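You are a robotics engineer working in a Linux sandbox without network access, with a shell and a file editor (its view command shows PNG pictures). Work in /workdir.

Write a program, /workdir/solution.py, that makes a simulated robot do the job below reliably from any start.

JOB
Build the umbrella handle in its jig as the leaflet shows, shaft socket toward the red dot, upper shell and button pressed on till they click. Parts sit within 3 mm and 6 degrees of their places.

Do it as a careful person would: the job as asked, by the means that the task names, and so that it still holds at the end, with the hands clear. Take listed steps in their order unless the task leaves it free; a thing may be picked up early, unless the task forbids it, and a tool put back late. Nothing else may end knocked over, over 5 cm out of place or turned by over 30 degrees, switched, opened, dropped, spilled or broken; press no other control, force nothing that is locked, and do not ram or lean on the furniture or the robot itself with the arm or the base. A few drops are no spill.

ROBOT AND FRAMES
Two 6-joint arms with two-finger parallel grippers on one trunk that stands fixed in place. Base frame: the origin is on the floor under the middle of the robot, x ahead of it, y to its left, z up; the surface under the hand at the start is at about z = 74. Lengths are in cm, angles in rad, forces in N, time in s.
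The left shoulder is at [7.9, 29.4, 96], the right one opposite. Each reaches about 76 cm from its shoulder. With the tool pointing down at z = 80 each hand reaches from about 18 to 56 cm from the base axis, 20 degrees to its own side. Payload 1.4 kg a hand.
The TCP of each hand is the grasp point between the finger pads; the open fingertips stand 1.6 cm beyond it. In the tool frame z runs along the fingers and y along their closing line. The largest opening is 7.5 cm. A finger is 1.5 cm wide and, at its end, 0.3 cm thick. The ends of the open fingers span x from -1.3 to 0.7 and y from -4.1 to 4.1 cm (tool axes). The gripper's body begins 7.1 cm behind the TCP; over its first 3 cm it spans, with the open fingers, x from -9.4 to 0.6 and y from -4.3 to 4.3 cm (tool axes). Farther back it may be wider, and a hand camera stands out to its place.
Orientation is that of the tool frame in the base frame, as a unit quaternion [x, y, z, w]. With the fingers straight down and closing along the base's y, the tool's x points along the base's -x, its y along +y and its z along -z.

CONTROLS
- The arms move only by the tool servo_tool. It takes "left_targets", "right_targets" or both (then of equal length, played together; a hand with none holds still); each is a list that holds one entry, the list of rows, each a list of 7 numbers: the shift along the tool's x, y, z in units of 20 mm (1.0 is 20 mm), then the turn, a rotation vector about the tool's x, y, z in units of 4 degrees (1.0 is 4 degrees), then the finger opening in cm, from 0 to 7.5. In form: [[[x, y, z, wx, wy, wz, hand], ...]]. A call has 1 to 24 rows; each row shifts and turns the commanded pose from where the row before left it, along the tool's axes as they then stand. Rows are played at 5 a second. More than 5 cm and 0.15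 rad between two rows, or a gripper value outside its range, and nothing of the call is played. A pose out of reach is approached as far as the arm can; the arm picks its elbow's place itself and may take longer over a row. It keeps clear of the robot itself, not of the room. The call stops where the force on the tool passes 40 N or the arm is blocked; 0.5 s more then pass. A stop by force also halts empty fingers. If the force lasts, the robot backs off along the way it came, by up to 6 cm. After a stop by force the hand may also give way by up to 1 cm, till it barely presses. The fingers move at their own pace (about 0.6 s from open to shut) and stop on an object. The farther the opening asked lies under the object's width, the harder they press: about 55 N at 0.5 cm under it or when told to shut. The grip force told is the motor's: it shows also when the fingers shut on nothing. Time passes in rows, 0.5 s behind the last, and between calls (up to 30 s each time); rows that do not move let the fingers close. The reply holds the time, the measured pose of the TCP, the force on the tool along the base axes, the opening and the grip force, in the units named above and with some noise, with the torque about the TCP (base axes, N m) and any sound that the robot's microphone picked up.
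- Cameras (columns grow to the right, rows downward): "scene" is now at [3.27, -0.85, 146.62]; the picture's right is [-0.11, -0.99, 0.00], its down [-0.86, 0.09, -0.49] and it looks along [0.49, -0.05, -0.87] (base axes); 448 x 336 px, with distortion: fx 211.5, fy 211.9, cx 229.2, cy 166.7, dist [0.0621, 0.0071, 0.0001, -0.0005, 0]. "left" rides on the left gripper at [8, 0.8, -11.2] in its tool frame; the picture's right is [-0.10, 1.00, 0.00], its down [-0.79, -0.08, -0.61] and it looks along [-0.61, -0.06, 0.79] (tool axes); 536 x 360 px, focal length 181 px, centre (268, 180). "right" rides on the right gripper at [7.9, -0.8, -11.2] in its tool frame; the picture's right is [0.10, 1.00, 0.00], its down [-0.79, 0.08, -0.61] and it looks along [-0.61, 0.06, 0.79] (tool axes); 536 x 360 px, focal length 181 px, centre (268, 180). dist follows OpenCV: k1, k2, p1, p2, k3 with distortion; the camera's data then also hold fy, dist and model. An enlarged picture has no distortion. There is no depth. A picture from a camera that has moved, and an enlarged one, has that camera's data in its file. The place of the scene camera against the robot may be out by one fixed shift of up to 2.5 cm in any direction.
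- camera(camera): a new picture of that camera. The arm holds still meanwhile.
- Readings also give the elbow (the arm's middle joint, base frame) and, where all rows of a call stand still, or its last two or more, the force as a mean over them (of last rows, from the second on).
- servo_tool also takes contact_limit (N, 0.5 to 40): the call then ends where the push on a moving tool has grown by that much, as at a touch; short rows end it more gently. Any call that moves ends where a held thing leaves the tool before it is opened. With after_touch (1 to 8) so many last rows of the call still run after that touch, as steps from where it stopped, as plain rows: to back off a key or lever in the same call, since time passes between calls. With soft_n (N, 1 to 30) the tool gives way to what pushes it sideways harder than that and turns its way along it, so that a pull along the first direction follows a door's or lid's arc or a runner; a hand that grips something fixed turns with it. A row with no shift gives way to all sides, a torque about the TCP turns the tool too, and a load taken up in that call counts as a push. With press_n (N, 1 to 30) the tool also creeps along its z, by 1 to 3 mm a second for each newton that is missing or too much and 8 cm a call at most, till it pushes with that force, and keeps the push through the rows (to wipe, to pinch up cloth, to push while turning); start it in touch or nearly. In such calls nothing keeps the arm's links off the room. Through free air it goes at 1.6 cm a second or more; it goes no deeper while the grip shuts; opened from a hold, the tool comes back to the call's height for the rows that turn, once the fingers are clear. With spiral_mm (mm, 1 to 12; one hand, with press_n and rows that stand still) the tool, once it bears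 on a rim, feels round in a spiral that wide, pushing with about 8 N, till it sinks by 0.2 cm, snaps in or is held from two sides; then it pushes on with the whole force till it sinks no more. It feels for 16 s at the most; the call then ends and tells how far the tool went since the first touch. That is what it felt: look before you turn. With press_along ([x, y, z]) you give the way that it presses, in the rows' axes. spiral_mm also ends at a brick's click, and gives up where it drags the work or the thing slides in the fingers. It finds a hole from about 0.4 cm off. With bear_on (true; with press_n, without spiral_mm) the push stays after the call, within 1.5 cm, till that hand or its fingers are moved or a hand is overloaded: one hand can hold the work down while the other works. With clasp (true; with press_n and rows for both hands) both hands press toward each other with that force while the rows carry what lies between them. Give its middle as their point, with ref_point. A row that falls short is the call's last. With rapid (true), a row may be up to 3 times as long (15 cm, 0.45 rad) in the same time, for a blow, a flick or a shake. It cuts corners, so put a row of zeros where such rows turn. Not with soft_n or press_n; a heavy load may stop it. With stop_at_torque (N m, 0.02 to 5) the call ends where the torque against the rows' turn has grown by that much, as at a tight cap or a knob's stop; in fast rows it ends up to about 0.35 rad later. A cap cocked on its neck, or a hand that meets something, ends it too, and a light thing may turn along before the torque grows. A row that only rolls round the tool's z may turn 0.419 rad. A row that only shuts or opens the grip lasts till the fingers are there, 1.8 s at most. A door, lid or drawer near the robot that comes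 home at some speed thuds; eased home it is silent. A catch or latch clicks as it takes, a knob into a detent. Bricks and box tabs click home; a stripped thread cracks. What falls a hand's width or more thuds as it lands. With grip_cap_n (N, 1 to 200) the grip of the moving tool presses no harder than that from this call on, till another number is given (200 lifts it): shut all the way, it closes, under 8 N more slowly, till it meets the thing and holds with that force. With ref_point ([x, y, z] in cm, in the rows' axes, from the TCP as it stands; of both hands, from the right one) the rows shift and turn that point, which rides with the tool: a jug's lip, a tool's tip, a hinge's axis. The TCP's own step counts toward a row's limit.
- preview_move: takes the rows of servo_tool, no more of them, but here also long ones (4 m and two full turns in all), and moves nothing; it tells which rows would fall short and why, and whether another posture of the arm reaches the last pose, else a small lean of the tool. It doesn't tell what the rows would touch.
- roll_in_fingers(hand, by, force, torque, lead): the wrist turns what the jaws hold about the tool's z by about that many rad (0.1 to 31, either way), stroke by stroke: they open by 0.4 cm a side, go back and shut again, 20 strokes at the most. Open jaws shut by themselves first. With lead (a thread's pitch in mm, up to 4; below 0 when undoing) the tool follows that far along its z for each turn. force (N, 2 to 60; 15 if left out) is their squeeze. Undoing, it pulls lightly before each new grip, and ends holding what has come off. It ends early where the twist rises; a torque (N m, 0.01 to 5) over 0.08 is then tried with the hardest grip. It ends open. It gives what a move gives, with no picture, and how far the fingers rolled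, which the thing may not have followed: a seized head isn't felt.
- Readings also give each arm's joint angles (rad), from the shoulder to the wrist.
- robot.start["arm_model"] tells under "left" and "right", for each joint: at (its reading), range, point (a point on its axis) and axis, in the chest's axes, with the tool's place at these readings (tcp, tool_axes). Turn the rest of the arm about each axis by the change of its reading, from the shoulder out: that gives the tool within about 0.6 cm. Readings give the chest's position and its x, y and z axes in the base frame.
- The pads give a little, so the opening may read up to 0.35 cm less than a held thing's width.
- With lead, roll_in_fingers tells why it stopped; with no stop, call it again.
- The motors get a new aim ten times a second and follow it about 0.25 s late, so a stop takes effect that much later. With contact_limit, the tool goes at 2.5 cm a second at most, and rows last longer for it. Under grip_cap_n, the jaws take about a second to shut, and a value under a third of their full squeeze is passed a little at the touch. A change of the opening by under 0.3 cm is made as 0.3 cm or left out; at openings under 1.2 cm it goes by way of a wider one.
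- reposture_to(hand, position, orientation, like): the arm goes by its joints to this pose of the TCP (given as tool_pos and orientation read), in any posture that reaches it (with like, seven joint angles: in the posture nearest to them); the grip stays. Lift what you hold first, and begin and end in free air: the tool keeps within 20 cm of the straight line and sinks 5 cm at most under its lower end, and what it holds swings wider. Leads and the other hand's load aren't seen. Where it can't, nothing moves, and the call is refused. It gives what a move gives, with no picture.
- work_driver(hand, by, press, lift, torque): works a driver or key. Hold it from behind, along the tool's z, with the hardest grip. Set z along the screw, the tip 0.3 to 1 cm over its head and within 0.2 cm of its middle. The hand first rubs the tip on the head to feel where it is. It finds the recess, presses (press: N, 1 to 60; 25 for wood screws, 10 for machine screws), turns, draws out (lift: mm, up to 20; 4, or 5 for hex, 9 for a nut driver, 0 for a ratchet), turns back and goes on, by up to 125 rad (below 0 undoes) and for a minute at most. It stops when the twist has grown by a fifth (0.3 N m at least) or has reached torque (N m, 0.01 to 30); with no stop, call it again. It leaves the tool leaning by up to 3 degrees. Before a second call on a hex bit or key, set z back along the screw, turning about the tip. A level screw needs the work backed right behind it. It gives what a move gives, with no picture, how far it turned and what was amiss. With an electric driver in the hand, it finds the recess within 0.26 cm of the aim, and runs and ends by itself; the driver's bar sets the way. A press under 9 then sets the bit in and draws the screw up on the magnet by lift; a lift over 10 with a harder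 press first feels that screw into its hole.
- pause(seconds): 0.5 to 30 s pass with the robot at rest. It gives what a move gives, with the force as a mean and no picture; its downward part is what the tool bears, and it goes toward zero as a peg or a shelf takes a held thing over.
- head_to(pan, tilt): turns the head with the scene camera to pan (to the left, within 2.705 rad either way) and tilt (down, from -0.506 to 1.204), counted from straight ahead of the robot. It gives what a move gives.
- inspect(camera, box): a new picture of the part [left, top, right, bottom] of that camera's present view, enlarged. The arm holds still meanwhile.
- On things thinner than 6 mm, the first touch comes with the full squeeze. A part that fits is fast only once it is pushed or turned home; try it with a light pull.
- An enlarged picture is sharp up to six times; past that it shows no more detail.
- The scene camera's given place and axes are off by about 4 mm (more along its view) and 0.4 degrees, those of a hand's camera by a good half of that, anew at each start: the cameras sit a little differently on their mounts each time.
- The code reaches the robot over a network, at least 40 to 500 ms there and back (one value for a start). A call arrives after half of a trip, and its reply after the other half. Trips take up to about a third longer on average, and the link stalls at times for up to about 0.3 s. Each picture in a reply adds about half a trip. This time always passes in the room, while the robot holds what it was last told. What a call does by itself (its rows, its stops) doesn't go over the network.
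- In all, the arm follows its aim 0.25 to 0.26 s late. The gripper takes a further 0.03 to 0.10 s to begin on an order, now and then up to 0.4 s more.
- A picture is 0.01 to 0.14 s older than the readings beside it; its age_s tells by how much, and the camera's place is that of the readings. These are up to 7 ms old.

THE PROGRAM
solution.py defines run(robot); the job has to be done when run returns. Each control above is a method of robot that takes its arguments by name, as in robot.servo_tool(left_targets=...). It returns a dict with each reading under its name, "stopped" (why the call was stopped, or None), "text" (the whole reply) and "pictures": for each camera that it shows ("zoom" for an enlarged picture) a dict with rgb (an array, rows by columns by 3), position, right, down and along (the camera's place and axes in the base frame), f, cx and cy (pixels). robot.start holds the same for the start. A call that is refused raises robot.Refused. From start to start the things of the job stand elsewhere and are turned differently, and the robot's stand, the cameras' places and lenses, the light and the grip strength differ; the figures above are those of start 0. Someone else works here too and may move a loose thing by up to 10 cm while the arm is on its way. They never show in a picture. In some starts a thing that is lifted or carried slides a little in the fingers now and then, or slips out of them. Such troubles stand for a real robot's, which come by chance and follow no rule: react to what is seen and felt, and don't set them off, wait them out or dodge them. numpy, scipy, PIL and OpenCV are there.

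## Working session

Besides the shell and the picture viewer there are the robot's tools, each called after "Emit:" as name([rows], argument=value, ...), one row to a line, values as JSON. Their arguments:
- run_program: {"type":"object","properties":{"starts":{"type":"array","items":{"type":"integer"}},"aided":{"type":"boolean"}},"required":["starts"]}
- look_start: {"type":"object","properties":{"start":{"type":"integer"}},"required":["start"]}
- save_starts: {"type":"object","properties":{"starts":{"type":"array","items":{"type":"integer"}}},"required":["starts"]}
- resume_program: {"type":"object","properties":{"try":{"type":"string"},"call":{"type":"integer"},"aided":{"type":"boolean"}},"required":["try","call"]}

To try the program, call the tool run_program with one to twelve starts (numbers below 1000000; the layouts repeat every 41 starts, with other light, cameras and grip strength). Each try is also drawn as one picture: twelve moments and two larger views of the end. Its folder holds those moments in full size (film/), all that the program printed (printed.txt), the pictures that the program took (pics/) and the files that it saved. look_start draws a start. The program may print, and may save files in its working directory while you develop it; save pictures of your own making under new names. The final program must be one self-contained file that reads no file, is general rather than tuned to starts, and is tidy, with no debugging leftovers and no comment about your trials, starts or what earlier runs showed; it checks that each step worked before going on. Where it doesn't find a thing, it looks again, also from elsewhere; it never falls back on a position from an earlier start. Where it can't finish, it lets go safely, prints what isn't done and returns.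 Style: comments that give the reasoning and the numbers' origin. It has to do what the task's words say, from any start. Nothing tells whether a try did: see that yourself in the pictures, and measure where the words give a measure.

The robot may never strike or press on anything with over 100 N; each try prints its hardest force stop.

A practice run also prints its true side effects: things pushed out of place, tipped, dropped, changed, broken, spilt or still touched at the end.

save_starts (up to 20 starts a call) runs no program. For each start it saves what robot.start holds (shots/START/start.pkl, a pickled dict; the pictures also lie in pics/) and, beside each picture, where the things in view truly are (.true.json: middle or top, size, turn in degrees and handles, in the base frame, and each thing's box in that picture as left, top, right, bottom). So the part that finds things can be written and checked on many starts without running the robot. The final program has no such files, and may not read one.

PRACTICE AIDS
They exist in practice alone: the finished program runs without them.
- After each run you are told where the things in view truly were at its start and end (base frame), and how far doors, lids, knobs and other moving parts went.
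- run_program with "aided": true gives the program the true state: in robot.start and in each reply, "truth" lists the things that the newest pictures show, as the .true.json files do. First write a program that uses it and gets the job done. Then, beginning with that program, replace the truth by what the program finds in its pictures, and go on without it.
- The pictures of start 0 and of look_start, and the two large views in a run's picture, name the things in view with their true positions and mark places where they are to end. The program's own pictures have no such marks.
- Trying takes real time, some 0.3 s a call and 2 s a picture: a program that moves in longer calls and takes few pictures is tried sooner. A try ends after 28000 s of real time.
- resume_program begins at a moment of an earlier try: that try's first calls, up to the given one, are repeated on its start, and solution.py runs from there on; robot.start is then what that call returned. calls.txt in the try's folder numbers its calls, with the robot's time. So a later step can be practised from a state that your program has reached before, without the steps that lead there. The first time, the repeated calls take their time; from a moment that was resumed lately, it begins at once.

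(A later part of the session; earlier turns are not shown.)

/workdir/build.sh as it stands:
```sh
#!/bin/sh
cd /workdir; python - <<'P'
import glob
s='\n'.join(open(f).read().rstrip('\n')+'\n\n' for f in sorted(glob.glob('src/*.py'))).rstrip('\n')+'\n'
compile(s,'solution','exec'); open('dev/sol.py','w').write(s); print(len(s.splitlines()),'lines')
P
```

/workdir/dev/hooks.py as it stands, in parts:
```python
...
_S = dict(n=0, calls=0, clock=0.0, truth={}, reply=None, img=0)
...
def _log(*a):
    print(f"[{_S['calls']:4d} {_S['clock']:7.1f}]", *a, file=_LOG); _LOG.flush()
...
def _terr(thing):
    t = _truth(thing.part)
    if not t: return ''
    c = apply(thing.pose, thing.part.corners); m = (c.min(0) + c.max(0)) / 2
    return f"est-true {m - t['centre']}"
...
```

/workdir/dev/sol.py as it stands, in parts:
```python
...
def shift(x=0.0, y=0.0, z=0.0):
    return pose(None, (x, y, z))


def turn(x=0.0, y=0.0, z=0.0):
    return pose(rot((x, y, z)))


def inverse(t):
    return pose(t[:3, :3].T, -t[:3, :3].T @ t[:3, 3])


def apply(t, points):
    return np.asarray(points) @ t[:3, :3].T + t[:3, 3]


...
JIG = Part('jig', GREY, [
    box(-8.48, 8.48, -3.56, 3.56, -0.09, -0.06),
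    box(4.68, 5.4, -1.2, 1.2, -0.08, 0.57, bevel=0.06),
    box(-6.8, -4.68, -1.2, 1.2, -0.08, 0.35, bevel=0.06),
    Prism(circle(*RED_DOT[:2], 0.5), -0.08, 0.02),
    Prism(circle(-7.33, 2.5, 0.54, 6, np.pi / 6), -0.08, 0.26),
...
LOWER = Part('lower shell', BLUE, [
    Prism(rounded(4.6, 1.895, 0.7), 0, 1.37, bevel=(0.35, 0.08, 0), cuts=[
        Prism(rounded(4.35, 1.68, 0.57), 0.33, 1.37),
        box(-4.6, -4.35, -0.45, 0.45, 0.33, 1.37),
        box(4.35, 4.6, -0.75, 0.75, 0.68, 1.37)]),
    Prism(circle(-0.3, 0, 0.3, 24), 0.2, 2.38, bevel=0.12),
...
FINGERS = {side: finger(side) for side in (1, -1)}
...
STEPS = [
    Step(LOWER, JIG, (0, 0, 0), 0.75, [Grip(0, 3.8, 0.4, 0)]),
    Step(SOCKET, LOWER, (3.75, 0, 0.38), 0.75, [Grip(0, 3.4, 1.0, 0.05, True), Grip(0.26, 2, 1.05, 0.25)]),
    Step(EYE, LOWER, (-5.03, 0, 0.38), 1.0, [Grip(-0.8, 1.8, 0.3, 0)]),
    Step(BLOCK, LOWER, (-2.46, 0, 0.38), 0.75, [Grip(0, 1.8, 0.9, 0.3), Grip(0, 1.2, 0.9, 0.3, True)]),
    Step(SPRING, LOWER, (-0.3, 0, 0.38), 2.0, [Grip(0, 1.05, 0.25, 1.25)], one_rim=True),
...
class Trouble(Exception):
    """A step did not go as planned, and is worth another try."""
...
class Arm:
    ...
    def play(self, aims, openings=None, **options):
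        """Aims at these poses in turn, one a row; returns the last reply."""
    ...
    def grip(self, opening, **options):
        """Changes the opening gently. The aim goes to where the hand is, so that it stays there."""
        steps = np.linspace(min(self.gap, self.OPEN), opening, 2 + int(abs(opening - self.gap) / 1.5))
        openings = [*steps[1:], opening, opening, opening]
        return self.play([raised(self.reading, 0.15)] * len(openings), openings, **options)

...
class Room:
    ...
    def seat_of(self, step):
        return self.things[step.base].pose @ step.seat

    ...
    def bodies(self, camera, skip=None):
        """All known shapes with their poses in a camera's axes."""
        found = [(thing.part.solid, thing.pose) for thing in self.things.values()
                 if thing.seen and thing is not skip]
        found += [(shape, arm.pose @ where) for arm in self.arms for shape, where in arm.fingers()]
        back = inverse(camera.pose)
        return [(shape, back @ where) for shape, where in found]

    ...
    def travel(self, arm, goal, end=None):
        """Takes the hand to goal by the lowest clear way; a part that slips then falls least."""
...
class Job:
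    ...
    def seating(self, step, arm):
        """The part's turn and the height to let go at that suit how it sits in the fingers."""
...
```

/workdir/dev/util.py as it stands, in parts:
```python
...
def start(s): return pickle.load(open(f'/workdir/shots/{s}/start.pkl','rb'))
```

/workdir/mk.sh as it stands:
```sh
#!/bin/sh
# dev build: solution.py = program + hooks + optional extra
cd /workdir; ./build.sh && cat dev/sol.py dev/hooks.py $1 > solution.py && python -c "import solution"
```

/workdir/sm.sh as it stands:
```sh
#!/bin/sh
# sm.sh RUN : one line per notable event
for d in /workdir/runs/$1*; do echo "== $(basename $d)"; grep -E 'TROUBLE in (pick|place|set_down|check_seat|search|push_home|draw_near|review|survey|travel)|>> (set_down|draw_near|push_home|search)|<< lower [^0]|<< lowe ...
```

Emit:
resume_program(try="041_start74", call=141)

```text
start 74: the program ran to its end; ended at 392 s after 54 calls; force stops 0; side effects: none; picture: runs/043_start74/film.png
truly, at the start (base frame, cm): blue lower shell middle [36.3, 21.1, 75.2], turned -131.0 degrees; cream shaft socket middle [27.8, 3.4, 75.0], turned 120.0 degrees; white catch middle [31.2, 7.2, 74.5], turned -96.0 degrees; yellow lock block middle [22.4, 16.2, 74.8], turned 15.0 degrees; black strap eye middle [26.8, 13.3, 74.5], turned 0.0 degrees; blue upper shell middle [37.4, 0.1, 75.0], turned -147.0 degrees; red button middle [56.7, -2.4, 74.6], turned 106.0 degrees; leaflet middle [61.5, 24.3, 87.3], turned -50.0 degrees
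truly, at the end (base frame, cm): blue lower shell middle [44.2, 11.0, 76.2], turned -45.0 degrees; cream shaft socket middle [46.9, 8.4, 76.4], turned -45.0 degrees; white catch middle [31.2, 7.2, 74.5], turned -96.0 degrees; yellow lock block middle [22.4, 16.2, 74.8], turned 15.0 degrees; black strap eye middle [40.7, 14.5, 75.9], turned -45.0 degrees; blue upper shell middle [37.4, 0.1, 75.0], turned -147.0 degrees; red button middle [56.7, -2.4, 74.6], turned 106.0 degrees
truly, parts that move: small brown carton left bottom flap turns from 90 (shut) to 0 (open) degrees: 0 at the start, 0 to 0 on the way, 0 at the end; small brown carton front bottom flap turns from 90 (shut) to 0 (open) degrees: 0 at the start, 0 to 0 on the way, 0 at the end; small brown carton left wall turns from 90 (shut) to 0 (open) degrees: 2 at the start, 2 to 2 on the way, 2 at the end
resumed 041_start74 2 141
done ['lower shell', 'shaft socket', 'strap eye']
calls 195 clock 392 real 107 cpu 9
```

```bash
cd /workdir; ./sm.sh 042_start76; ./sm.sh 043_start74; grep -v " gl \| grip " runs/042_start76/log.txt | grep -E ">> (draw|pick|search|scan|set_down|confirm)|TROUBLE|BAD" | cut -c1-170
```

```text
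== 042_start76
275 |4|;275 draw_near spring left [64.8  2.7 76.5];299 search spring;306 draw_near spring left [65.5  4.  76.5];333 search spring;391 lower 0.74;393 sweep True -0.85;
== 043_start74
141 |2|;
[ 275     0.0] >> draw_near spring left [64.8  2.7 76.5]
[ 299   519.5] #129 left  spring       BAD sup 0.59 col 0.45 share 1.00 chi  24.4 d 17 off [ 1.287 -2.997  1.371] [-0.2 -0.7  1.3] 
[ 299   519.5] >> search spring
[ 299   519.5] >> scan spring
[ 303   528.8] >> confirm spring
[ 306   536.2] >> draw_near spring left [65.5  4.  76.5]
[ 333   592.9] #139 left  spring       BAD sup 0.55 col 0.41 share 0.79 chi  23.3 d 15 off [-0.612 -1.973  2.528] [-0.2 -0.5  1.6] 
[ 333   592.9] >> search spring
[ 333   592.9] >> scan spring
[ 336   599.0] >> confirm spring
[ 394   713.8] #175 left  spring       BAD sup 0.66 col 0.41 share 0.95 chi   0.6 d 14 off [-0.814  0.944  0.356] [-0.  -0.2  0.1] 
[ 399   718.8] #178 left  lower shell  BAD sup 0.49 col 0.58 share 0.67 chi   0.2 d 16 off [-0.006 -0.001 -0.003] [-0. -0.  0.] 
[ 400   718.8] #180 left  spring       BAD sup 0.66 col 0.03 share 0.79 chi   0.8 d 14 off [-0.71   0.892  0.506] [0.2 0.2 0.2] 
[ 400   718.8] #181 left  spring       BAD sup 0.66 col 0.01 share 0.78 chi  33.1 d 14 off [-0.235  2.161  0.189] [ 5.3 27.9 -3. ] 
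```

```bash
cd /workdir; sed -n '1,/>> place/p' runs/042_start76/log.txt | cut -c1-165 | awk 'NR<75' | grep -v "#12[3-8]\|#13[3-8]"
```

```text
[ 275     0.0] CHECKPOINT 4 275
[ 275     0.0] >> install spring
[ 275     0.0] >> plan spring
[ 275     0.0] >> draw_near spring left [64.8  2.7 76.5]
[ 275     0.0] >> travel left [64.8  2.7 79.5]
[ 277   493.7]  grip 3.0 gap 3.01 moved [-0.02 -0.05 -0.01]
[ 278   493.7] #122 left  spring       ok  sup 0.74 col 0.79 share 1.00 chi   0.0 d 15 off [-0.016  0.073  0.019] [-0.   0.  -1.1] 
[ 279   495.9]     servo_tool left {'grip_cap_n': 40}   [] pos [65.06, 1.09, 80.78] F [0.21, -0.23, 0.09] gap 0.0 40.4
[ 279   495.9]  grip 0 gap 0.0 moved [ 0.07 -0.05  0.13]
[ 280   498.1]  gl l [64.74  2.74 77.18] r-a [-0.08  0.01 -0.31] dq [ 3  6 -4  3 11  4] F [-2.9, 1.33, 0.73] gap 0.0 
[ 282   499.6]  gl l [64.82  2.71 77.03] r-a [-0.04 -0.   -0.28] dq [ 2  7 -9  8  9  7] F [-2.4, 0.95, 0.85] gap 0.0 
[ 284   501.0]  gl l [65.08  2.57 77.14] r-a [ 0.21 -0.17  0.07] dq [  4   8 -14  -1  12   7] F [0.58, -0.4, 0.57] gap 0.0 
[ 286   502.5]  gl l [65.    2.68 76.94] r-a [ 0.29 -0.17  0.1 ] dq [  2  11 -24   8  10   4] F [-1.63, 0.76, 0.87] gap 0.0 
[ 288   503.9]  gl l [64.73  2.74 76.54] r-a [ 0.14 -0.15 -0.13] dq [  2  11 -17   4   6   7] F [2.86, -1.57, -0.25] gap 0.0 
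[ 290   505.4]  gl l [64.76  2.76 76.45] r-a [ 0.12 -0.13  0.03] dq [  2   6 -15   7   7   9] F [-1.65, 0.59, 0.75] gap 0.0 
[ 292   506.8]  gl l [64.73  2.79 76.08] r-a [ 0.06 -0.08 -0.12] dq [  1   7 -10   3   5   9] F [-1.58, 0.65, 0.58] gap 0.0 
[ 293   508.0]  gl l [64.65  2.84 75.72] r-a [-0.07  0.01 -0.19] dq [ 1  3 -2  1  3  8] F [-2.44, 0.94, 0.61] gap 0.0 
[ 293   508.0] << lower 0.0
[ 295   514.5]  gl l [63.43  8.99 75.53] r-a [ 0.1  -0.64 -0.14] dq [  8  12 -11 -11  -1   3] F [1.13, -1.62, -0.06] gap 0.0 
[ 296   515.5]  gl l [63.62  8.91 75.71] r-a [-0.01 -0.01 -0.21] dq [ 0  4  1 -9  1  2] F None gap 0.0 
[ 297   517.7]  gl l [63.46  8.79 78.03] r-a [-0.16 -0.13 -0.88] dq [  2  18   0 -10   0   2] F [-0.33, 0.28, -0.56] gap 0.0 
[ 298   519.5]  grip 4.0 gap 4.02 moved [ 0.05 -0.15  0.12]
[ 299   519.5] #129 left  spring       BAD sup 0.59 col 0.45 share 1.00 chi  24.4 d 17 off [ 1.287 -2.997  1.371] [-0.2 -0.7  1.3] 
[ 299   519.5] >> search spring
[ 299   519.5] >> scan spring
[ 299   519.5] >> travel left [60.1 10.  86.4]
[ 302   528.8]  grip 7.5 gap 7.5 moved [ 0.13 -0.13  0.12]
[ 303   528.8] >> find left spring
[ 303   528.8] << find True
[ 303   528.8] >> confirm spring
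[ 303   528.8] >> travel left [63.  10.7 80.6]
[ 306   536.2] #130 left  spring       ok  sup 0.92 col 0.79 share 1.00 chi   1.2 d 17 off [-0.016  0.259  0.113] [ 1.1 -2.3 -1.8] 
[ 306   536.2] << confirm True
[ 306   536.2] << scan True
[ 306   536.2] << search True
[ 306   536.2]    misfit spring 47.94 [10.397  5.991 -1.401] [ 1.9 -1.6 43.3]
[ 306   536.2] >> plan spring
[ 306   536.2] >> draw_near spring left [65.5  4.  76.5]
[ 306   536.2] >> travel left [65.5  4.  79.5]
[ 309   565.2]  grip 3.0 gap 3.0 moved [ 0.09 -0.11  0.04]
[ 310   565.2] #131 left  spring       ok  sup 0.77 col 0.71 share 1.00 chi   0.4 d 16 off [ 0.063 -0.36  -0.118] [-0.  -0.3  0.8] 
[ 311   567.8]     servo_tool left {'grip_cap_n': 40}   [] pos [66.31, 2.36, 80.65] F [-0.95, 0.59, 0.44] gap 0.0 40.6
[ 311   567.8]  grip 0 gap 0.0 moved [ 0.12 -0.15  0.01]
[ 312   570.0]  gl l [65.77  3.82 77.72] r-a [ 0.23 -0.07  0.21] dq [  0   4 -13   4   1   0] F [-0.18, 0.14, 1.0] gap 0.0 
[ 313   570.0] #132 left  spring       ok  sup 0.74 col 0.77 share 1.00 chi   0.2 d 15 off [-0.029 -0.041  0.012] [-0.1  0.   0.1] 
[ 314   571.5]  gl l [65.55  3.88 77.31] r-a [ 0.16 -0.07  0.02] dq [  0   6 -12   4   3   0] F [2.06, -0.86, -0.25] gap 0.0 
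[ 316   572.9]  gl l [65.53  3.93 77.19] r-a [ 0.16 -0.04  0.15] dq [  0   3 -13   8   4  -2] F [-1.14, 0.85, 0.8] gap 0.0 
[ 318   574.3]  gl l [65.52  3.89 76.97] r-a [ 0.16 -0.06  0.13] dq [  1   4 -14  10   5  -5] F [-0.73, 0.49, 0.72] gap 0.0 
[ 320   575.8]  gl l [65.45  3.92 76.73] r-a [ 0.08 -0.03  0.1 ] dq [  1   3 -15  18   4  -4] F [-1.48, 0.91, 1.01] gap 0.0 
[ 322   577.3]  gl l [65.6   3.83 76.74] r-a [ 0.18 -0.1   0.3 ] dq [ 0  0 -7  1  2  0] F [0.96, -0.06, 0.46] gap 0.0 
[ 324   578.8]  gl l [65.51  3.9  76.32] r-a [ 0.13 -0.07  0.14] dq [ 0  1 -4 -2  1 -1] F [-1.75, 1.18, 0.9] gap 0.0 
[ 326   580.2]  gl l [65.48  3.88 76.11] r-a [ 0.08 -0.07  0.12] dq [ 0  0 -1 -3  0  0] F [-1.28, 0.91, 0.81] gap 0.0 
[ 327   581.4]  gl l [65.44  3.92 75.7 ] r-a [ 0.   -0.04  0.  ] dq [ 0  0 -1  0  0 -2] F [-2.31, 1.29, 0.87] gap 0.0 
[ 327   581.4] << lower 0.0
[ 329   588.0]  gl l [61.98  9.43 75.47] r-a [ 0.19 -0.41 -0.09] dq [  4  11 -13  -5  -1   2] F [1.5, -1.21, -0.24] gap 0.0 
[ 330   588.8]  gl l [62.02  9.31 75.54] r-a [-0.16 -0.05 -0.33] dq [  1   4   7 -11   0  -1] F None gap 0.0 
[ 331   591.1]  gl l [62.17  9.23 78.4 ] r-a [-0.01 -0.13 -0.45] dq [ 2 11 -1 -9  0 -1] F [1.7, -0.92, -0.94] gap 0.0 
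[ 332   592.9]  grip 4.0 gap 4.0 moved [-0.02 -0.03 -0.03]
[ 333   592.9] #139 left  spring       BAD sup 0.55 col 0.41 share 0.79 chi  23.3 d 15 off [-0.612 -1.973  2.528] [-0.2 -0.5  1.6] 
[ 333   592.9] >> search spring
[ 333   592.9] >> scan spring
[ 333   592.9] >> travel left [56.1 14.9 84.7]
```

```bash
cd /workdir; cat > dev/drop.py <<'E'
# practice only: lets each part fall once over the jig
_pl = Job.place
_dropped = set()
def _place(self, step, arm):
    if step not in _dropped:
        _dropped.add(step)
        rng = np.random.default_rng(int(abs(self.room.robot.start['left_tool_pos'][0]) * 1000) + STEPS.index(step) + SEED)
        thing = arm.held; repeat, lift = self.seating(step, arm)
        d = rng.uniform(-1, 1, 2) * (3.0, 2.0)
        top = max(step.entry + 1.6, 3.0 - step.seat[2, 3] if step.base is LOWER else 0)
        goal = self.room.seat_of(step) @ shift(*d, top) @ turn(z=rng.normal(0, 0.15)) @ repeat @ inverse(thing.local)
        try: self.room.travel(arm, goal)
        except Trouble as e:
            _log('DROP skipped', e); return _pl(self, step, arm)
        _log('DROP', step.part.name, d.round(1))
        arm.play([arm.aim] * 4, [arm.hold.width + 0.8] * 4); arm.grip(max(arm.hold.width - 1, 0))
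        raise Trouble('practice drop')
    return _pl(self, step, arm)
Job.place = _place
_fj = Room.find_on_jig
def _foj(self, camera, picture, part):
    _S['fj'] = _S.get('fj', 0) + 1
    names = {id(v): k for k, v in globals().items() if isinstance(v, Shape)}; names.update({id(v): k for k, v in FINGERS.items()})
    _pk.dump(dict(col=np.float16(picture.colours), f=picture.f, c=picture.centre, part=names[id(part)], cam=camera.pose, fit=np.eye(4), jig=self.things[JIG].pose,
                  others=[(names[id(s)], w) for s, w in self.bodies(camera, self.things[part])], truth=dict(_S['truth'])), open(f"ov/{900 + _S['fj']}.pkl", 'wb'))
    _log('   jigpic', 900 + _S['fj']); return _fj(self, camera, picture, part)
Room.find_on_jig = _foj
_sl = search_leaning
def search_leaning(*a):
    r = _sl(*a); _log('   leaning score', round(r[0], 2)); return r
_cf = Job.confirm
def _conf(self, thing):
    r = _cf(self, thing); T = inverse(self.things[JIG].pose) @ thing.pose
    _log('   found', thing.part.name, r, apply(T, thing.part.middle).round(1), 'z', T[:3, 2].round(2), _terr(thing)); return r
Job.confirm = _conf
SEED = 0
E
./mk.sh dev/drop.py; rm -rf runs/0[012]*/ov runs/0[012]*/pics; df -h . | tail -1
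```

```text
2490 lines
/dev/vda        252G   45G   37G  55% /
```

Emit:
run_program(starts=[0,7,11], aided=true)

```text
start 0: the program ran to its end; ended at 4026 s after 1481 calls; force stops 0; side effects: pc carton leaflet was pushed out of place; picture: runs/044_start0/film.png
truly, at the start (base frame, cm): blue lower shell middle [39.1, 14.7, 75.2], turned -83.0 degrees; cream shaft socket middle [57.9, -17.4, 75.0], turned -81.0 degrees; steel spring middle [32.9, 13.7, 74.4], turned 82.0 degrees; white catch middle [40.3, 4.7, 74.5], turned 95.0 degrees; yellow lock block middle [41.3, -6.4, 74.8], turned -122.0 degrees; black strap eye middle [48.1, -6.3, 74.5], turned 150.0 degrees; blue upper shell middle [38.1, -15.7, 75.0], turned 112.0 degrees; red button middle [31.6, 1.4, 74.6], turned -105.0 degrees; small brown carton left bottom flap middle [39.0, -51.5, 74.9], turned to 0.0 degrees (shut 90.0, open 0.0); blue parts box middle [38.0, -31.0, 76.0], turned -86.0 degrees; small brown carton front bottom flap middle [38.6, -55.0, 74.2], turned to 0.0 degrees (shut 90.0, open 0.0); small brown carton left wall middle [48.0, -51.5, 74.9], turned to 2.0 degrees (shut 90.0, open 0.0); yellow parts box middle [48.0, -31.0, 76.0], turned -93.0 degrees; small brown carton back bottom flap middle [38.6, -72.0, 75.2], turned to 0.0 degrees (shut 90.0, open 0.0); small brown carton left top flap middle [57.0, -51.5, 74.9], turned to 0.0 degrees (shut 90.0, open 0.0); small brown carton front top flap middle [57.4, -55.0, 74.2], turned to 0.0 degrees (shut 90.0, open 0.0)
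truly, at the end (base frame, cm): blue lower shell middle [54.0, 6.5, 76.2], turned -90.0 degrees; cream shaft socket middle [54.0, 2.8, 76.4], turned -89.0 degrees; steel spring middle [54.2, 5.1, 75.8], turned 172.0 degrees; white catch middle [40.3, 4.7, 74.5], turned 95.0 degrees; yellow lock block middle [54.0, 8.9, 76.2], turned -90.0 degrees; black strap eye middle [54.0, 11.6, 75.9], turned -91.0 degrees; blue upper shell middle [38.1, -15.7, 75.0], turned 112.0 degrees; red button middle [31.6, 1.4, 74.6], turned -105.0 degrees; small brown carton left bottom flap middle [38.6, -50.3, 74.9], turned to 0.0 degrees (shut 90.0, open 0.0); small brown carton front bottom flap middle [38.0, -53.7, 74.2], turned to 0.0 degrees (shut 90.0, open 0.0); small brown carton back bottom flap middle [36.5, -70.7, 75.2], turned to 0.0 degrees (shut 90.0, open 0.0); blue parts box middle [38.0, -31.0, 76.0], turned -86.0 degrees; small brown carton left wall middle [47.6, -51.0, 74.9], turned to 2.0 degrees (shut 90.0, open 0.0); small brown carton back wall middle [45.9, -71.4, 75.2], turned to 178.0 degrees (shut 90.0, open 0.0)
truly, parts that move: small brown carton left bottom flap turns from 90 (shut) to 0 (open) degrees: 0 at the start, 0 to 0 on the way, 0 at the end; small brown carton front bottom flap turns from 90 (shut) to 0 (open) degrees: 0 at the start, 0 to 0 on the way, 0 at the end; small brown carton left wall turns from 90 (shut) to 0 (open) degrees: 2 at the start, 2 to 2 on the way, 2 at the end; small brown carton back bottom flap turns from 90 (shut) to 0 (open) degrees: 0 at the start, 0 to 0 on the way, 0 at the end; small brown carton left top flap turns from 90 (shut) to 0 (open) degrees: 0 at the start, 0 to 0.4 on the way, 0.3 at the end; small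 brown carton front top flap turns from 90 (shut) to 0 (open) degrees: 0 at the start, 0 to 0 on the way, 0 at the end; small brown carton back wall turns from 90 (shut) to 0 (open) degrees: 178 at the start, 178 to 178 on the way, 178 at the end; small brown carton back top flap turns from 90 (shut) to 0 (open) degrees: 0 at the start, 0 to 0.5 on the way, 0.5 at the end
lower shell: practice drop
shaft socket: practice drop
strap eye: practice drop
lock block: practice drop
lock block: the lock block is not where it was
spring: practice drop
spring: the spring is not where it was
spring: no way to take the spring to its place
spring: no way to take the spring to its place
spring: the spring does not sit
spring: no way to take the spring to its place
Giving up: the spring is nowhere in sight
Not in place: spring, catch, upper shell, button
calls 1481 clock 4026 real 5132 cpu 614

start 7: the program ran to its end; ended at 4448 s after 1680 calls; force stops 0; side effects: none; picture: runs/044_start7/film.png
truly, at the start (base frame, cm): blue lower shell middle [25.3, 19.4, 75.2], turned 138.0 degrees; cream shaft socket middle [34.3, 12.0, 75.0], turned 7.0 degrees; white catch middle [32.9, 20.6, 74.5], turned 26.0 degrees; yellow lock block middle [20.1, 17.3, 74.8], turned 148.0 degrees; black strap eye middle [54.4, 2.7, 74.5], turned 85.0 degrees; blue upper shell middle [49.3, -3.7, 75.0], turned 130.0 degrees; red button middle [36.9, 4.9, 74.6], turned 2.0 degrees; leaflet middle [58.5, 32.5, 87.3], turned -47.0 degrees; light switch rocker middle [48.5, 62.6, 124.3], turned to 7.0 degrees (shut -7.0, open 7.0); blue parts box middle [59.4, -19.8, 76.0], turned -41.0 degrees
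truly, at the end (base frame, cm): blue lower shell middle [44.2, 18.0, 76.2], turned -45.0 degrees; cream shaft socket middle [46.8, 15.4, 76.4], turned -46.0 degrees; white catch middle [44.4, 17.9, 76.8], turned -46.0 degrees; yellow lock block middle [42.5, 19.8, 76.2], turned 135.0 degrees; black strap eye middle [40.6, 21.6, 75.9], turned -45.0 degrees; blue upper shell middle [44.2, 18.0, 77.4], turned -46.0 degrees; red button middle [44.0, 18.2, 78.6], turned 21.0 degrees; light switch rocker middle [48.5, 62.6, 124.3], turned to 7.0 degrees (shut -7.0, open 7.0)
truly, parts that move: light switch rocker turns from -7 (shut) to 7 (open) degrees: 7 at the start, 7 to 7 on the way, 7 at the end; small brown carton left bottom flap turns from 90 (shut) to 0 (open) degrees: 0 at the start, 0 to 0 on the way, 0 at the end; small brown carton front bottom flap turns from 90 (shut) to 0 (open) degrees: 0 at the start, 0 to 0 on the way, 0 at the end; small brown carton left wall turns from 90 (shut) to 0 (open) degrees: 2 at the start, 2 to 2 on the way, 2 at the end; small brown carton left top flap turns from 90 (shut) to 0 (open) degrees: 0 at the start, 0 to 0 on the way, 0 at the end; small brown carton back bottom flap turns from 90 (shut) to 0 (open) degrees: 0 at the start, 0 to 0 on the way, 0 at the end; small brown carton back wall turns from 90 (shut) to 0 (open) degrees: 178 at the start, 178 to 178 on the way, 178 at the end; small brown carton front top flap turns from 90 (shut) to 0 (open) degrees: 0 at the start, 0 to 0 on the way, 0 at the end
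lower shell: practice drop
shaft socket: practice drop
strap eye: practice drop
lock block: practice drop
spring: practice drop
catch: practice drop
catch: no way to take the catch to its place
catch: the left arm fell short
catch: no way to take the catch to its place
catch: no way to take the catch to its place
catch: the left arm fell short
catch: no way to take the catch to its place
catch: no way to take the catch to its place
catch: no way to take the catch to its place
catch: no way to take the catch to its place
catch: no way to take the catch to its place
upper shell: practice drop
upper shell: the upper shell is not where it was
button: practice drop
The handle is built.
calls 1680 clock 4448 real 6056 cpu 864

start 11: the program ran to its end; ended at 3574 s after 1236 calls; force stops 0; side effects: none; picture: runs/044_start11/film.png
truly, at the start (base frame, cm): blue lower shell middle [43.1, 18.6, 75.2], turned 142.0 degrees; cream shaft socket middle [46.9, -9.3, 75.0], turned 171.0 degrees; white catch middle [42.8, 1.1, 74.5], turned -8.0 degrees; yellow lock block middle [30.1, 18.4, 74.8], turned 101.0 degrees; black strap eye middle [35.7, 9.9, 74.5], turned 45.0 degrees; blue upper shell middle [46.0, -18.1, 75.0], turned -146.0 degrees; red button middle [30.6, -12.4, 74.6], turned -151.0 degrees; blue parts box middle [33.0, -36.0, 76.0], turned -86.0 degrees; yellow parts box middle [43.0, -36.0, 76.0], turned -93.0 degrees; green parts box middle [53.0, -36.0, 76.0], turned -88.0 degrees
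truly, at the end (base frame, cm): blue lower shell middle [49.0, 1.5, 76.2], turned -90.0 degrees; cream shaft socket middle [49.1, -2.1, 76.4], turned -90.0 degrees; yellow lock block middle [49.1, 4.2, 76.5], turned 90.0 degrees; black strap eye middle [49.0, 6.6, 75.9], turned -88.0 degrees; blue upper shell middle [46.0, -18.1, 75.0], turned -146.0 degrees; red button middle [30.6, -12.4, 74.6], turned -151.0 degrees; small brown carton left bottom flap middle [34.0, -56.5, 74.9], turned to 0.0 degrees (shut 90.0, open 0.0); small brown carton front bottom flap middle [33.6, -60.0, 74.2], turned to 0.0 degrees (shut 90.0, open 0.0); blue parts box middle [33.0, -36.0, 76.0], turned -86.0 degrees; small brown carton left wall middle [43.0, -56.5, 74.9], turned to 2.0 degrees (shut 90.0, open 0.0); small brown carton middle [43.0, -60.0, 74.2], turned -90.0 degrees; yellow parts box middle [43.0, -36.0, 76.0], turned -93.0 degrees; small brown carton back bottom flap middle [33.6, -77.0, 75.2], turned to 0.0 degrees (shut 90.0, open 0.0); small brown carton left top flap middle [52.0, -56.5, 74.9], turned to 0.0 degrees (shut 90.0, open 0.0)
truly, parts that move: small brown carton left bottom flap turns from 90 (shut) to 0 (open) degrees: 0 at the start, 0 to 0 on the way, 0 at the end; small brown carton front bottom flap turns from 90 (shut) to 0 (open) degrees: 0 at the start, 0 to 0 on the way, 0 at the end; small brown carton left wall turns from 90 (shut) to 0 (open) degrees: 2 at the start, 2 to 2 on the way, 2 at the end; small brown carton left top flap turns from 90 (shut) to 0 (open) degrees: 0 at the start, 0 to 0 on the way, 0 at the end; small brown carton back bottom flap turns from 90 (shut) to 0 (open) degrees: 0 at the start, 0 to 0 on the way, 0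 at the end; small brown carton front top flap turns from 90 (shut) to 0 (open) degrees: 0 at the start, 0 to 0 on the way, 0 at the end; small brown carton back wall turns from 90 (shut) to 0 (open) degrees: 178 at the start, 178 to 178 on the way, 178 at the end; small brown carton back top flap turns from 90 (shut) to 0 (open) degrees: 0 at the start, 0 to 0 on the way, 0 at the end
lower shell: the lower shell sits too badly in the fingers
shaft socket: the shaft socket is not where it was
shaft socket: practice drop
strap eye: practice drop
lock block: practice drop
lock block: no way to take the lock block to its place
lock block: the fingers are held up over the lock block
lock block: no way to take the lock block to its place
lock block: no way to take the lock block to its place
lock block: no way to take the lock block to its place
lock block: no way to take the lock block to its place
lock block: no way to take the lock block to its place
lock block: the fingers are held up over the lock block
lock block: no way to take the lock block to its place
lock block: no way to take the lock block to its place
lock block: no way to take the lock block to its place
lock block: no way to take the lock block to its place
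lock block: no way to take the lock block to its place
lock block: no way to take the lock block to its place
Giving up: the lock block would not go into its place
Not in place: lock block, spring, catch, upper shell, button
calls 1236 clock 3574 real 4783 cpu 788
```

```bash
cd /workdir; for s in 0 7 11; do echo "=== $s"; grep -E "DROP|found|>> (pick|set_down|push_home|draw_near|install|review)|TROUBLE|check_seat (True|False)|STOP" runs/044_start$s/log.txt | sed -E 's/^\[ *([0-9]+) +[0-9.]+\] */\1 /' | grep -v "check_seat True" | cut -c1-130 | head -70; done
```

```text
=== 0
47 >> install lower shell
47 >> pick lower shell left w3.8 grip pitch -20 cost 0.8
68 DROP lower shell [1.  1.9]
85 found lower shell True [0.5 1.6 1.9] z [-0.01 -0.09  1.  ] est-true [-0.736 -0.209 -0.276]
85 >> pick lower shell left w3.8 grip pitch 25 cost 0.1
141 >> install shaft socket
141 >> pick shaft socket right w3.4 grip pitch 30 cost 0.1
162 DROP shaft socket [-0.2 -0.2]
178 found shaft socket True [3.8 0.  1.7] z [ 0.02 -0.41  0.91] est-true [-0.881 -0.307 -0.07 ]
178 >> review 
181 >> pick shaft socket left w3.4 grip pitch 25 cost 3.4
230 >> install strap eye
230 >> pick strap eye right w1.8 grip pitch 15 cost 0.0
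251 >> set_down strap eye right
271 >> pick strap eye left w1.8 grip pitch -10 cost 0.4
292 DROP strap eye [1.4 2. ]
309 found strap eye True [-4.   4.2  0.4] z [ 0.52 -0.85  0.09] est-true [-0.774 -0.625 -0.298]
309 >> review 
312 >> pick strap eye right w3.15 LOOSE pitch -44 cost 9.1
333 >> set_down strap eye right
350 >> pick strap eye left w1.8 grip pitch 5 cost 0.1
400 >> install lock block
400 >> pick lock block left w1.8 grip pitch -10 cost 0.4
418 DROP lock block [1.4 1.9]
434 found lock block False [ 2.7  6.  -0.8] z [ 0.24 -0.93 -0.3 ] est-true [-0.59  -0.396 -0.519]
440 found lock block True [ 2.8  5.7 -0.3] z [ 0.21 -0.98  0.04] est-true [-0.917 -0.504 -0.022]
440 >> review 
443 >> pick lock block left w1.8 LOOSE pitch -51 cost 8.4
452 << TROUBLE in pick the lock block is not where it was
463 found lock block True [ 2.6  5.8 -0.4] z [-0.22  0.97 -0.  ] est-true [-0.826 -0.3   -0.094]
463 >> draw_near lock block right [58.5  1.8 76.6]
503 >> draw_near lock block left [59.   5.4 76.7]
540 >> pick lock block left w1.8 LOOSE pitch -57 cost 5.7
558 >> set_down lock block left
574 >> pick lock block left w1.2 grip pitch 15 cost 0.0
624 >> install spring
624 >> pick spring left w1.05 grip pitch 20 cost 0.0
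643 DROP spring [2.1 0.9]
677 found spring True [2.7 1.8 2.9] z [-0.01 -0.92 -0.39] est-true [-0.526 -0.624  0.882]
677 >> review 
680 >> pick spring right w1.05 LOOSE pitch -65 cost 7.8
685 << TROUBLE in pick the spring is not where it was
717 found spring False [-2.8  3.   0.7] z [-0.05  0.95  0.32] est-true [ 0.636  4.897 -1.273]
756 found spring False [-23.3   8.9  -0.5] z [-0.57 -0.82 -0.  ] est-true [ 6.6   25.332 -2.493]
763 found spring False [  0.6 -14.3  -0.5] z [ 0.96 -0.29  0.  ] est-true [-16.616   1.554  -2.496]
788 found spring False [ -0.6 -14.3  -0.5] z [-0. -0.  1.] est-true [-16.645   2.698  -2.535]
835 found spring True [24.2 34.7 -0.5] z [-0. -0.  1.] est-true [ 32.278 -22.246  -2.535]
889 found spring True [38.8  2.1 -0.4] z [-0.03  1.    0.02] est-true [ -0.267 -36.65   -2.423]
926 found spring False [2.3 1.4 1.7] z [ 0.05 -0.95 -0.3 ] est-true [-0.854 -0.216 -0.357]
969 found spring False [ 30.2 -25.8  -0.5] z [ 0.97 -0.23  0.  ] est-true [-28.141 -27.978  -2.503]
974 found spring False [25.8 19.  -0.4] z [ 0.93 -0.37  0.  ] est-true [ 16.61  -23.77   -2.502]
1023 found spring False [-2.   5.4 -0.5] z [-0.29 -0.96 -0.  ] est-true [ 3.134  4.13  -2.505]
1077 found spring True [2.4 1.4 1.8] z [-0.02  0.94  0.34] est-true [-0.865 -0.3   -0.198]
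1077 >> pick spring left w1.05 LOOSE pitch -68 cost 27.8
1093 >> set_down spring left
1112 >> pick spring left w1.05 grip pitch -15 cost 0.5
1170 << check_seat False
1173 >> review 
1250 found spring False [-23.3  -2.7  -0.5] z [0.7  0.71 0.  ] est-true [-3.589 24.4   -1.396]
1282 found spring False [  0.3 -13.2  -0.5] z [-0.25  0.97 -0.  ] est-true [-14.163   0.883  -1.395]
1300 found spring False [ -0.7 -13.6  -0.5] z [-0.92 -0.4  -0.  ] est-true [-14.581   1.858  -1.402]
1318 found spring False [21.4  9.6 -0.5] z [ 0.99 -0.12  0.  ] est-true [  8.573 -20.293  -1.402]
1388 found spring False [ 24.7 -13.1  -0.5] z [0.06 1.   0.  ] est-true [-14.115 -23.537  -1.403]
1397 found spring False [  0.1 -13.4  -0.5] z [-0.86 -0.51 -0.  ] est-true [-14.357   1.099  -1.406]
1403 found spring False [-23.7   1.9  -0.5] z [0.65 0.76 0.  ] est-true [ 0.998 24.815 -1.41 ]
1423 found spring False [ -0.4 -13.9  -0.5] z [-0.84  0.54 -0.  ] est-true [-14.91    1.577  -1.412]
1444 found spring False [ -0.9 -13.5  -0.5] z [-0.36  0.93 -0.  ] est-true [-14.444   2.037  -1.407]
1468 found spring False [57.2  9.5 -0.4] z [0.48 0.88 0.  ] est-true [  8.357 -56.072  -1.408]
=== 7
50 >> install lower shell
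50 >> pick lower shell left w3.8 grip pitch -0 cost 0.1
70 >> set_down lower shell left
88 >> pick lower shell left w3.8 grip pitch -10 cost 0.4
106 DROP lower shell [-2.8 -1.3]
121 found lower shell True [-2.9 -0.4  1.7] z [0.03 0.14 0.99] est-true [ 0.294 -0.215 -0.25 ]
121 >> pick lower shell left w0.6 LOOSE pitch -12 cost 1.1
138 >> set_down lower shell left
158 >> pick lower shell left w3.8 grip pitch -5 cost 0.2
205 >> install shaft socket
205 >> pick shaft socket left w2 grip pitch -0 cost 0.1
223 DROP shaft socket [-1.   0.1]
238 found shaft socket False [2.3 0.3 2.2] z [-0.06 -0.94  0.33] est-true [0.345 0.104 0.384]
250 found shaft socket True [2.8 0.  1.7] z [0.02 0.4  0.91] est-true [0.186 0.101 0.055]
250 >> review 
254 >> pick shaft socket left w3.4 grip pitch 5 cost 4.4
302 >> install strap eye
302 >> pick strap eye left w1.8 grip pitch 45 cost 1.0
321 >> set_down strap eye left
340 >> pick strap eye left w1.8 grip pitch -5 cost 0.4
359 DROP strap eye [-1.5  1.2]
374 found strap eye False [-1.   2.9  2. ] z [ 0.01 -0.95  0.3 ] est-true [ 3.695 -5.488  1.95 ]
385 found strap eye True [-7.1  4.3  0.1] z [-0.01  0.5   0.86] est-true [ 0.204 -0.107  0.048]
385 >> review 
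389 >> pick strap eye left w1.8 grip pitch 40 cost 1.9
404 >> set_down strap eye left
422 >> pick strap eye left w1.8 grip pitch 15 cost 0.0
469 >> install lock block
469 >> pick lock block left w1.2 grip pitch -20 cost 5.0
490 DROP lock block [-1.2  1.9]
506 found lock block True [-2.4  9.9 -0.1] z [-0.01 -0.01  1.  ] est-true [0.485 0.042 0.007]
506 >> review 
510 >> pick lock block left w1.2 grip pitch 20 cost 0.0
566 >> install spring
566 >> pick spring left w1.05 grip pitch -15 cost 0.5
583 DROP spring [-2.2 -0.3]
596 found spring False [-2.4 -0.1  2.5] z [-0.05  0.45  0.89] est-true [ 0.218 -0.193 -0.064]
608 found spring True [-2.5  0.1  2.6] z [-0.03 -0.04  1.  ] est-true [0.343 0.037 0.027]
608 >> review 
613 >> pick spring left w1.05 grip pitch -15 cost 2.2
653 >> install catch
653 >> pick catch left w1.4 grip pitch -5 cost 0.2
673 DROP catch [ 2.8 -0.1]
694 found catch False [3.1 0.3 2.5] z [ 0.01 -0.37  0.93] est-true [ 0.36   0.509 -0.477]
705 found catch False [6.8 2.9 1.5] z [0.01 0.99 0.1 ] est-true [ 5.033 -0.442 -1.425]
734 found catch False [-6.8 -2.   1.2] z [-0.79 -0.01  0.62] est-true [-7.988  5.657 -1.712]
743 found catch False [ 22.7 -26.   -0.3] z [0.76 0.65 0.  ] est-true [ -4.209 -32.144  -3.252]
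755 found catch False [13.2 -4.  -0.3] z [-0.07  1.    0.  ] est-true [ 4.644 -9.868 -3.249]
758 found catch True [22.5 22.2 -0.2] z [ 0.98 -0.19  0.  ] est-true [29.645  2.129 -3.249]
758 >> review 
782 << TROUBLE in travel the left arm fell short
782 << TROUBLE in scan the left arm fell short
782 << TROUBLE in search the left arm fell short
787 found catch True [33.2 27.7 -0.2] z [ 0.44 -0.9  -0.  ] est-true [41.257 -1.257 -3.259]
818 found catch False [21.7 16.7 -0.2] z [-0.97  0.23 -0.  ] est-true [25.304 -1.032 -3.26 ]
827 found catch False [ 2.7 -0.3  2. ] z [-0.29 -0.29 -0.91] est-true [-0.255  0.484 -0.916]
857 found catch False [-25.4   6.7  -0.3] z [0.25 0.97 0.  ] est-true [-15.194  25.04   -3.263]
886 found catch True [30.5 33.2 -0.2] z [-0.59 -0.81 -0.  ] est-true [43.169  4.641 -3.262]
919 found catch False [21.6 14.8 -0.2] z [-0.96  0.28 -0.  ] est-true [23.919 -2.226 -3.262]
939 found catch False [ 35.6 -26.6  -0.3] z [ 0.97 -0.25  0.  ] est-true [  4.764 -41.478  -3.262]
962 found catch False [-22.    5.3  -0.3] z [0.73 0.69 0.  ] est-true [-13.773  21.719  -3.258]
965 << TROUBLE in travel the left arm fell short
965 << TROUBLE in scan the left arm fell short
965 << TROUBLE in search the left arm fell short
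991 found catch True [51.6 14.9 -0.4] z [-0. -0.  1.] est-true [ 45.473 -23.441  -3.433]
1021 found catch False [ 2.8 -0.2  2.2] z [0.33 0.25 0.91] est-true [-0.208  0.419 -0.647]
1024 found catch True [26.6 35.6 -0.4] z [-0. -0.  1.] est-true [42.22   8.877 -3.445]
1054 found catch False [-6.7 -1.5  1.5] z [-0.82  0.    0.57] est-true [-7.586  5.969 -1.41 ]
1085 found catch False [-23.8   7.5  -0.3] z [-0.57 -0.82 -0.  ] est-true [-13.56   24.486  -3.248]
1096 found catch False [ 35.8 -26.8  -0.5] z [-0. -0.  1.] est-true [  4.864 -42.028  -3.447]
=== 11
49 >> install lower shell
49 >> pick lower shell left w3.8 grip pitch -15 cost 0.5
70 >> set_down lower shell left
95 >> pick lower shell left w3.8 grip pitch 20 cost 0.0
146 >> install shaft socket
146 >> pick shaft socket left w3.4 grip pitch 35 cost 1.3
150 << TROUBLE in pick the shaft socket is not where it was
164 found shaft socket True [14.3  4.8 -0.1] z [ 0.02 -0.02  1.  ] est-true [-0.641 -1.88  -0.109]
164 >> pick shaft socket right w3.4 grip pitch 15 cost 0.0
179 >> set_down shaft socket right
197 >> pick shaft socket right w2 grip pitch -20 cost 0.7
216 DROP shaft socket [0.5 1.4]
235 found shaft socket True [4.4 1.5 2.3] z [-0.01  0.03  1.  ] est-true [-0.46  -1.426 -0.16 ]
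235 >> review 
239 >> pick shaft socket right w3.4 grip pitch 15 cost 0.2
284 >> install strap eye
284 >> pick strap eye left w1.8 grip pitch -15 cost 0.5
307 DROP strap eye [2.4 1.6]
324 found strap eye True [-2.1  5.1 -0.3] z [-0.11 -0.99  0.01] est-true [-0.391 -1.506 -0.26 ]
324 >> review 
327 >> pick strap eye right w3.15 LOOSE pitch -55 cost 7.5
352 >> set_down strap eye right
369 >> pick strap eye left w1.8 grip pitch -15 cost 0.5
423 >> install lock block
423 >> pick lock block left w1.8 grip pitch 15 cost 0.0
442 DROP lock block [-0.3 -1.1]
458 found lock block True [-2.8  0.   1.6] z [ 0.   -1.    0.01] est-true [-0.277 -1.334  0.064]
458 >> review 
496 found lock block True [-2.6  0.   1.6] z [-0. -1. -0.] est-true [-0.282 -1.579  0.084]
496 >> pick lock block left w1.8 LOOSE pitch -47 cost 18.7
515 << TROUBLE in pick the fingers are held up over the lock block
530 found lock block False [46.8 -4.2 -0.2] z [0. 0. 1.] est-true [ -5.834 -50.701  -1.657]
550 found lock block False [42.6 -8.7 -0.1] z [ 0.35  0.94 -0.  ] est-true [-10.233 -46.397  -1.596]
562 found lock block False [-1.8 -0.2  2.8] z [ 0.39 -0.62  0.68] est-true [-0.594 -2.271  1.246]
572 found lock block False [33.7 -4.5 -0.1] z [-0.12 -0.99  0.  ] est-true [ -5.846 -37.649  -1.593]
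589 found lock block False [-24.   12.8  -0.3] z [ 1.    0.01 -0.  ] est-true [12.978 19.545 -1.894]
630 found lock block False [-8.4  1.5 -0.3] z [ 0.21  0.98 -0.  ] est-true [ 1.303  4.284 -1.893]
644 found lock block False [-7.1  0.4 -0.3] z [-0.99 -0.12  0.  ] est-true [ 0.124  2.995 -1.891]
658 found lock block False [42.6 -8.5 -0.4] z [-0.99  0.14  0.  ] est-true [-10.014 -46.408  -1.893]
670 found lock block False [-10.2   2.6  -0.3] z [-0.86  0.52  0.  ] est-true [ 2.401  6.01  -1.897]
719 found lock block True [-2.7  0.1  1.6] z [ 0.   -1.    0.03] est-true [-0.243 -1.409  0.047]
759 found lock block True [-2.7  0.   1.6] z [-0.    1.    0.04] est-true [-0.378 -1.407  0.012]
793 found lock block True [-2.5  0.1  1.6] z [-0.01 -1.   -0.01] est-true [-0.305 -1.543 -0.004]
806 found lock block False [47.7 -4.5 -0.2] z [0. 0. 1.] est-true [ -6.222 -51.696  -1.677]
826 found lock block False [42.6 -8.6 -0.2] z [0. 0. 1.] est-true [-10.179 -46.457  -1.672]
839 found lock block True [-2.7  0.1  1.5] z [-0.  1. -0.] est-true [-0.296 -1.412 -0.057]
850 found lock block False [33.2 -7.9 -0.1] z [ 0.98 -0.2  -0.  ] est-true [ -9.23  -37.047  -1.615]
879 found lock block True [-2.6  0.1  1.6] z [ 0.   -1.    0.01] est-true [-0.318 -1.506  0.042]
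879 >> pick lock block right w1.8 LOOSE pitch -84 cost 36.1
895 << TROUBLE in pick the fingers are held up over the lock block
937 found lock block True [-2.8  0.1  1.5] z [ 0.   -1.    0.01] est-true [-0.246 -1.433 -0.071]
974 found lock block True [-2.7  0.1  1.5] z [ 0.01 -1.    0.03] est-true [-0.231 -1.525 -0.14 ]
1010 found lock block True [-2.7  0.1  1.6] z [ 0.   -1.    0.01] est-true [-0.262 -1.52   0.033]
1045 found lock block False [-2.8  0.1  1.6] z [-0.02 -1.    0.1 ] est-true [-0.296 -1.405 -0.039]
1056 found lock block False [33.2 -4.1 -0.2] z [0. 0. 1.] est-true [ -5.426 -37.311  -1.705]
1137 found lock block False [33.5 -8.  -0.1] z [ 0.59  0.81 -0.  ] est-true [ -9.391 -37.444  -1.649]
1151 found lock block False [-6.7  2.5 -0.3] z [ 1.   -0.07 -0.  ] est-true [ 2.251  2.452 -1.959]
1168 found lock block False [42.5 -8.5 -0.2] z [0. 0. 1.] est-true [-10.171 -46.482  -1.721]
1200 found lock block True [-2.8  0.2  1.6] z [ 0.    1.   -0.02] est-true [-0.205 -1.475  0.002]
1233 found lock block True [-2.7  0.1  1.6] z [0.01 1.   0.  ] est-true [-0.267 -1.546 -0.069]
```

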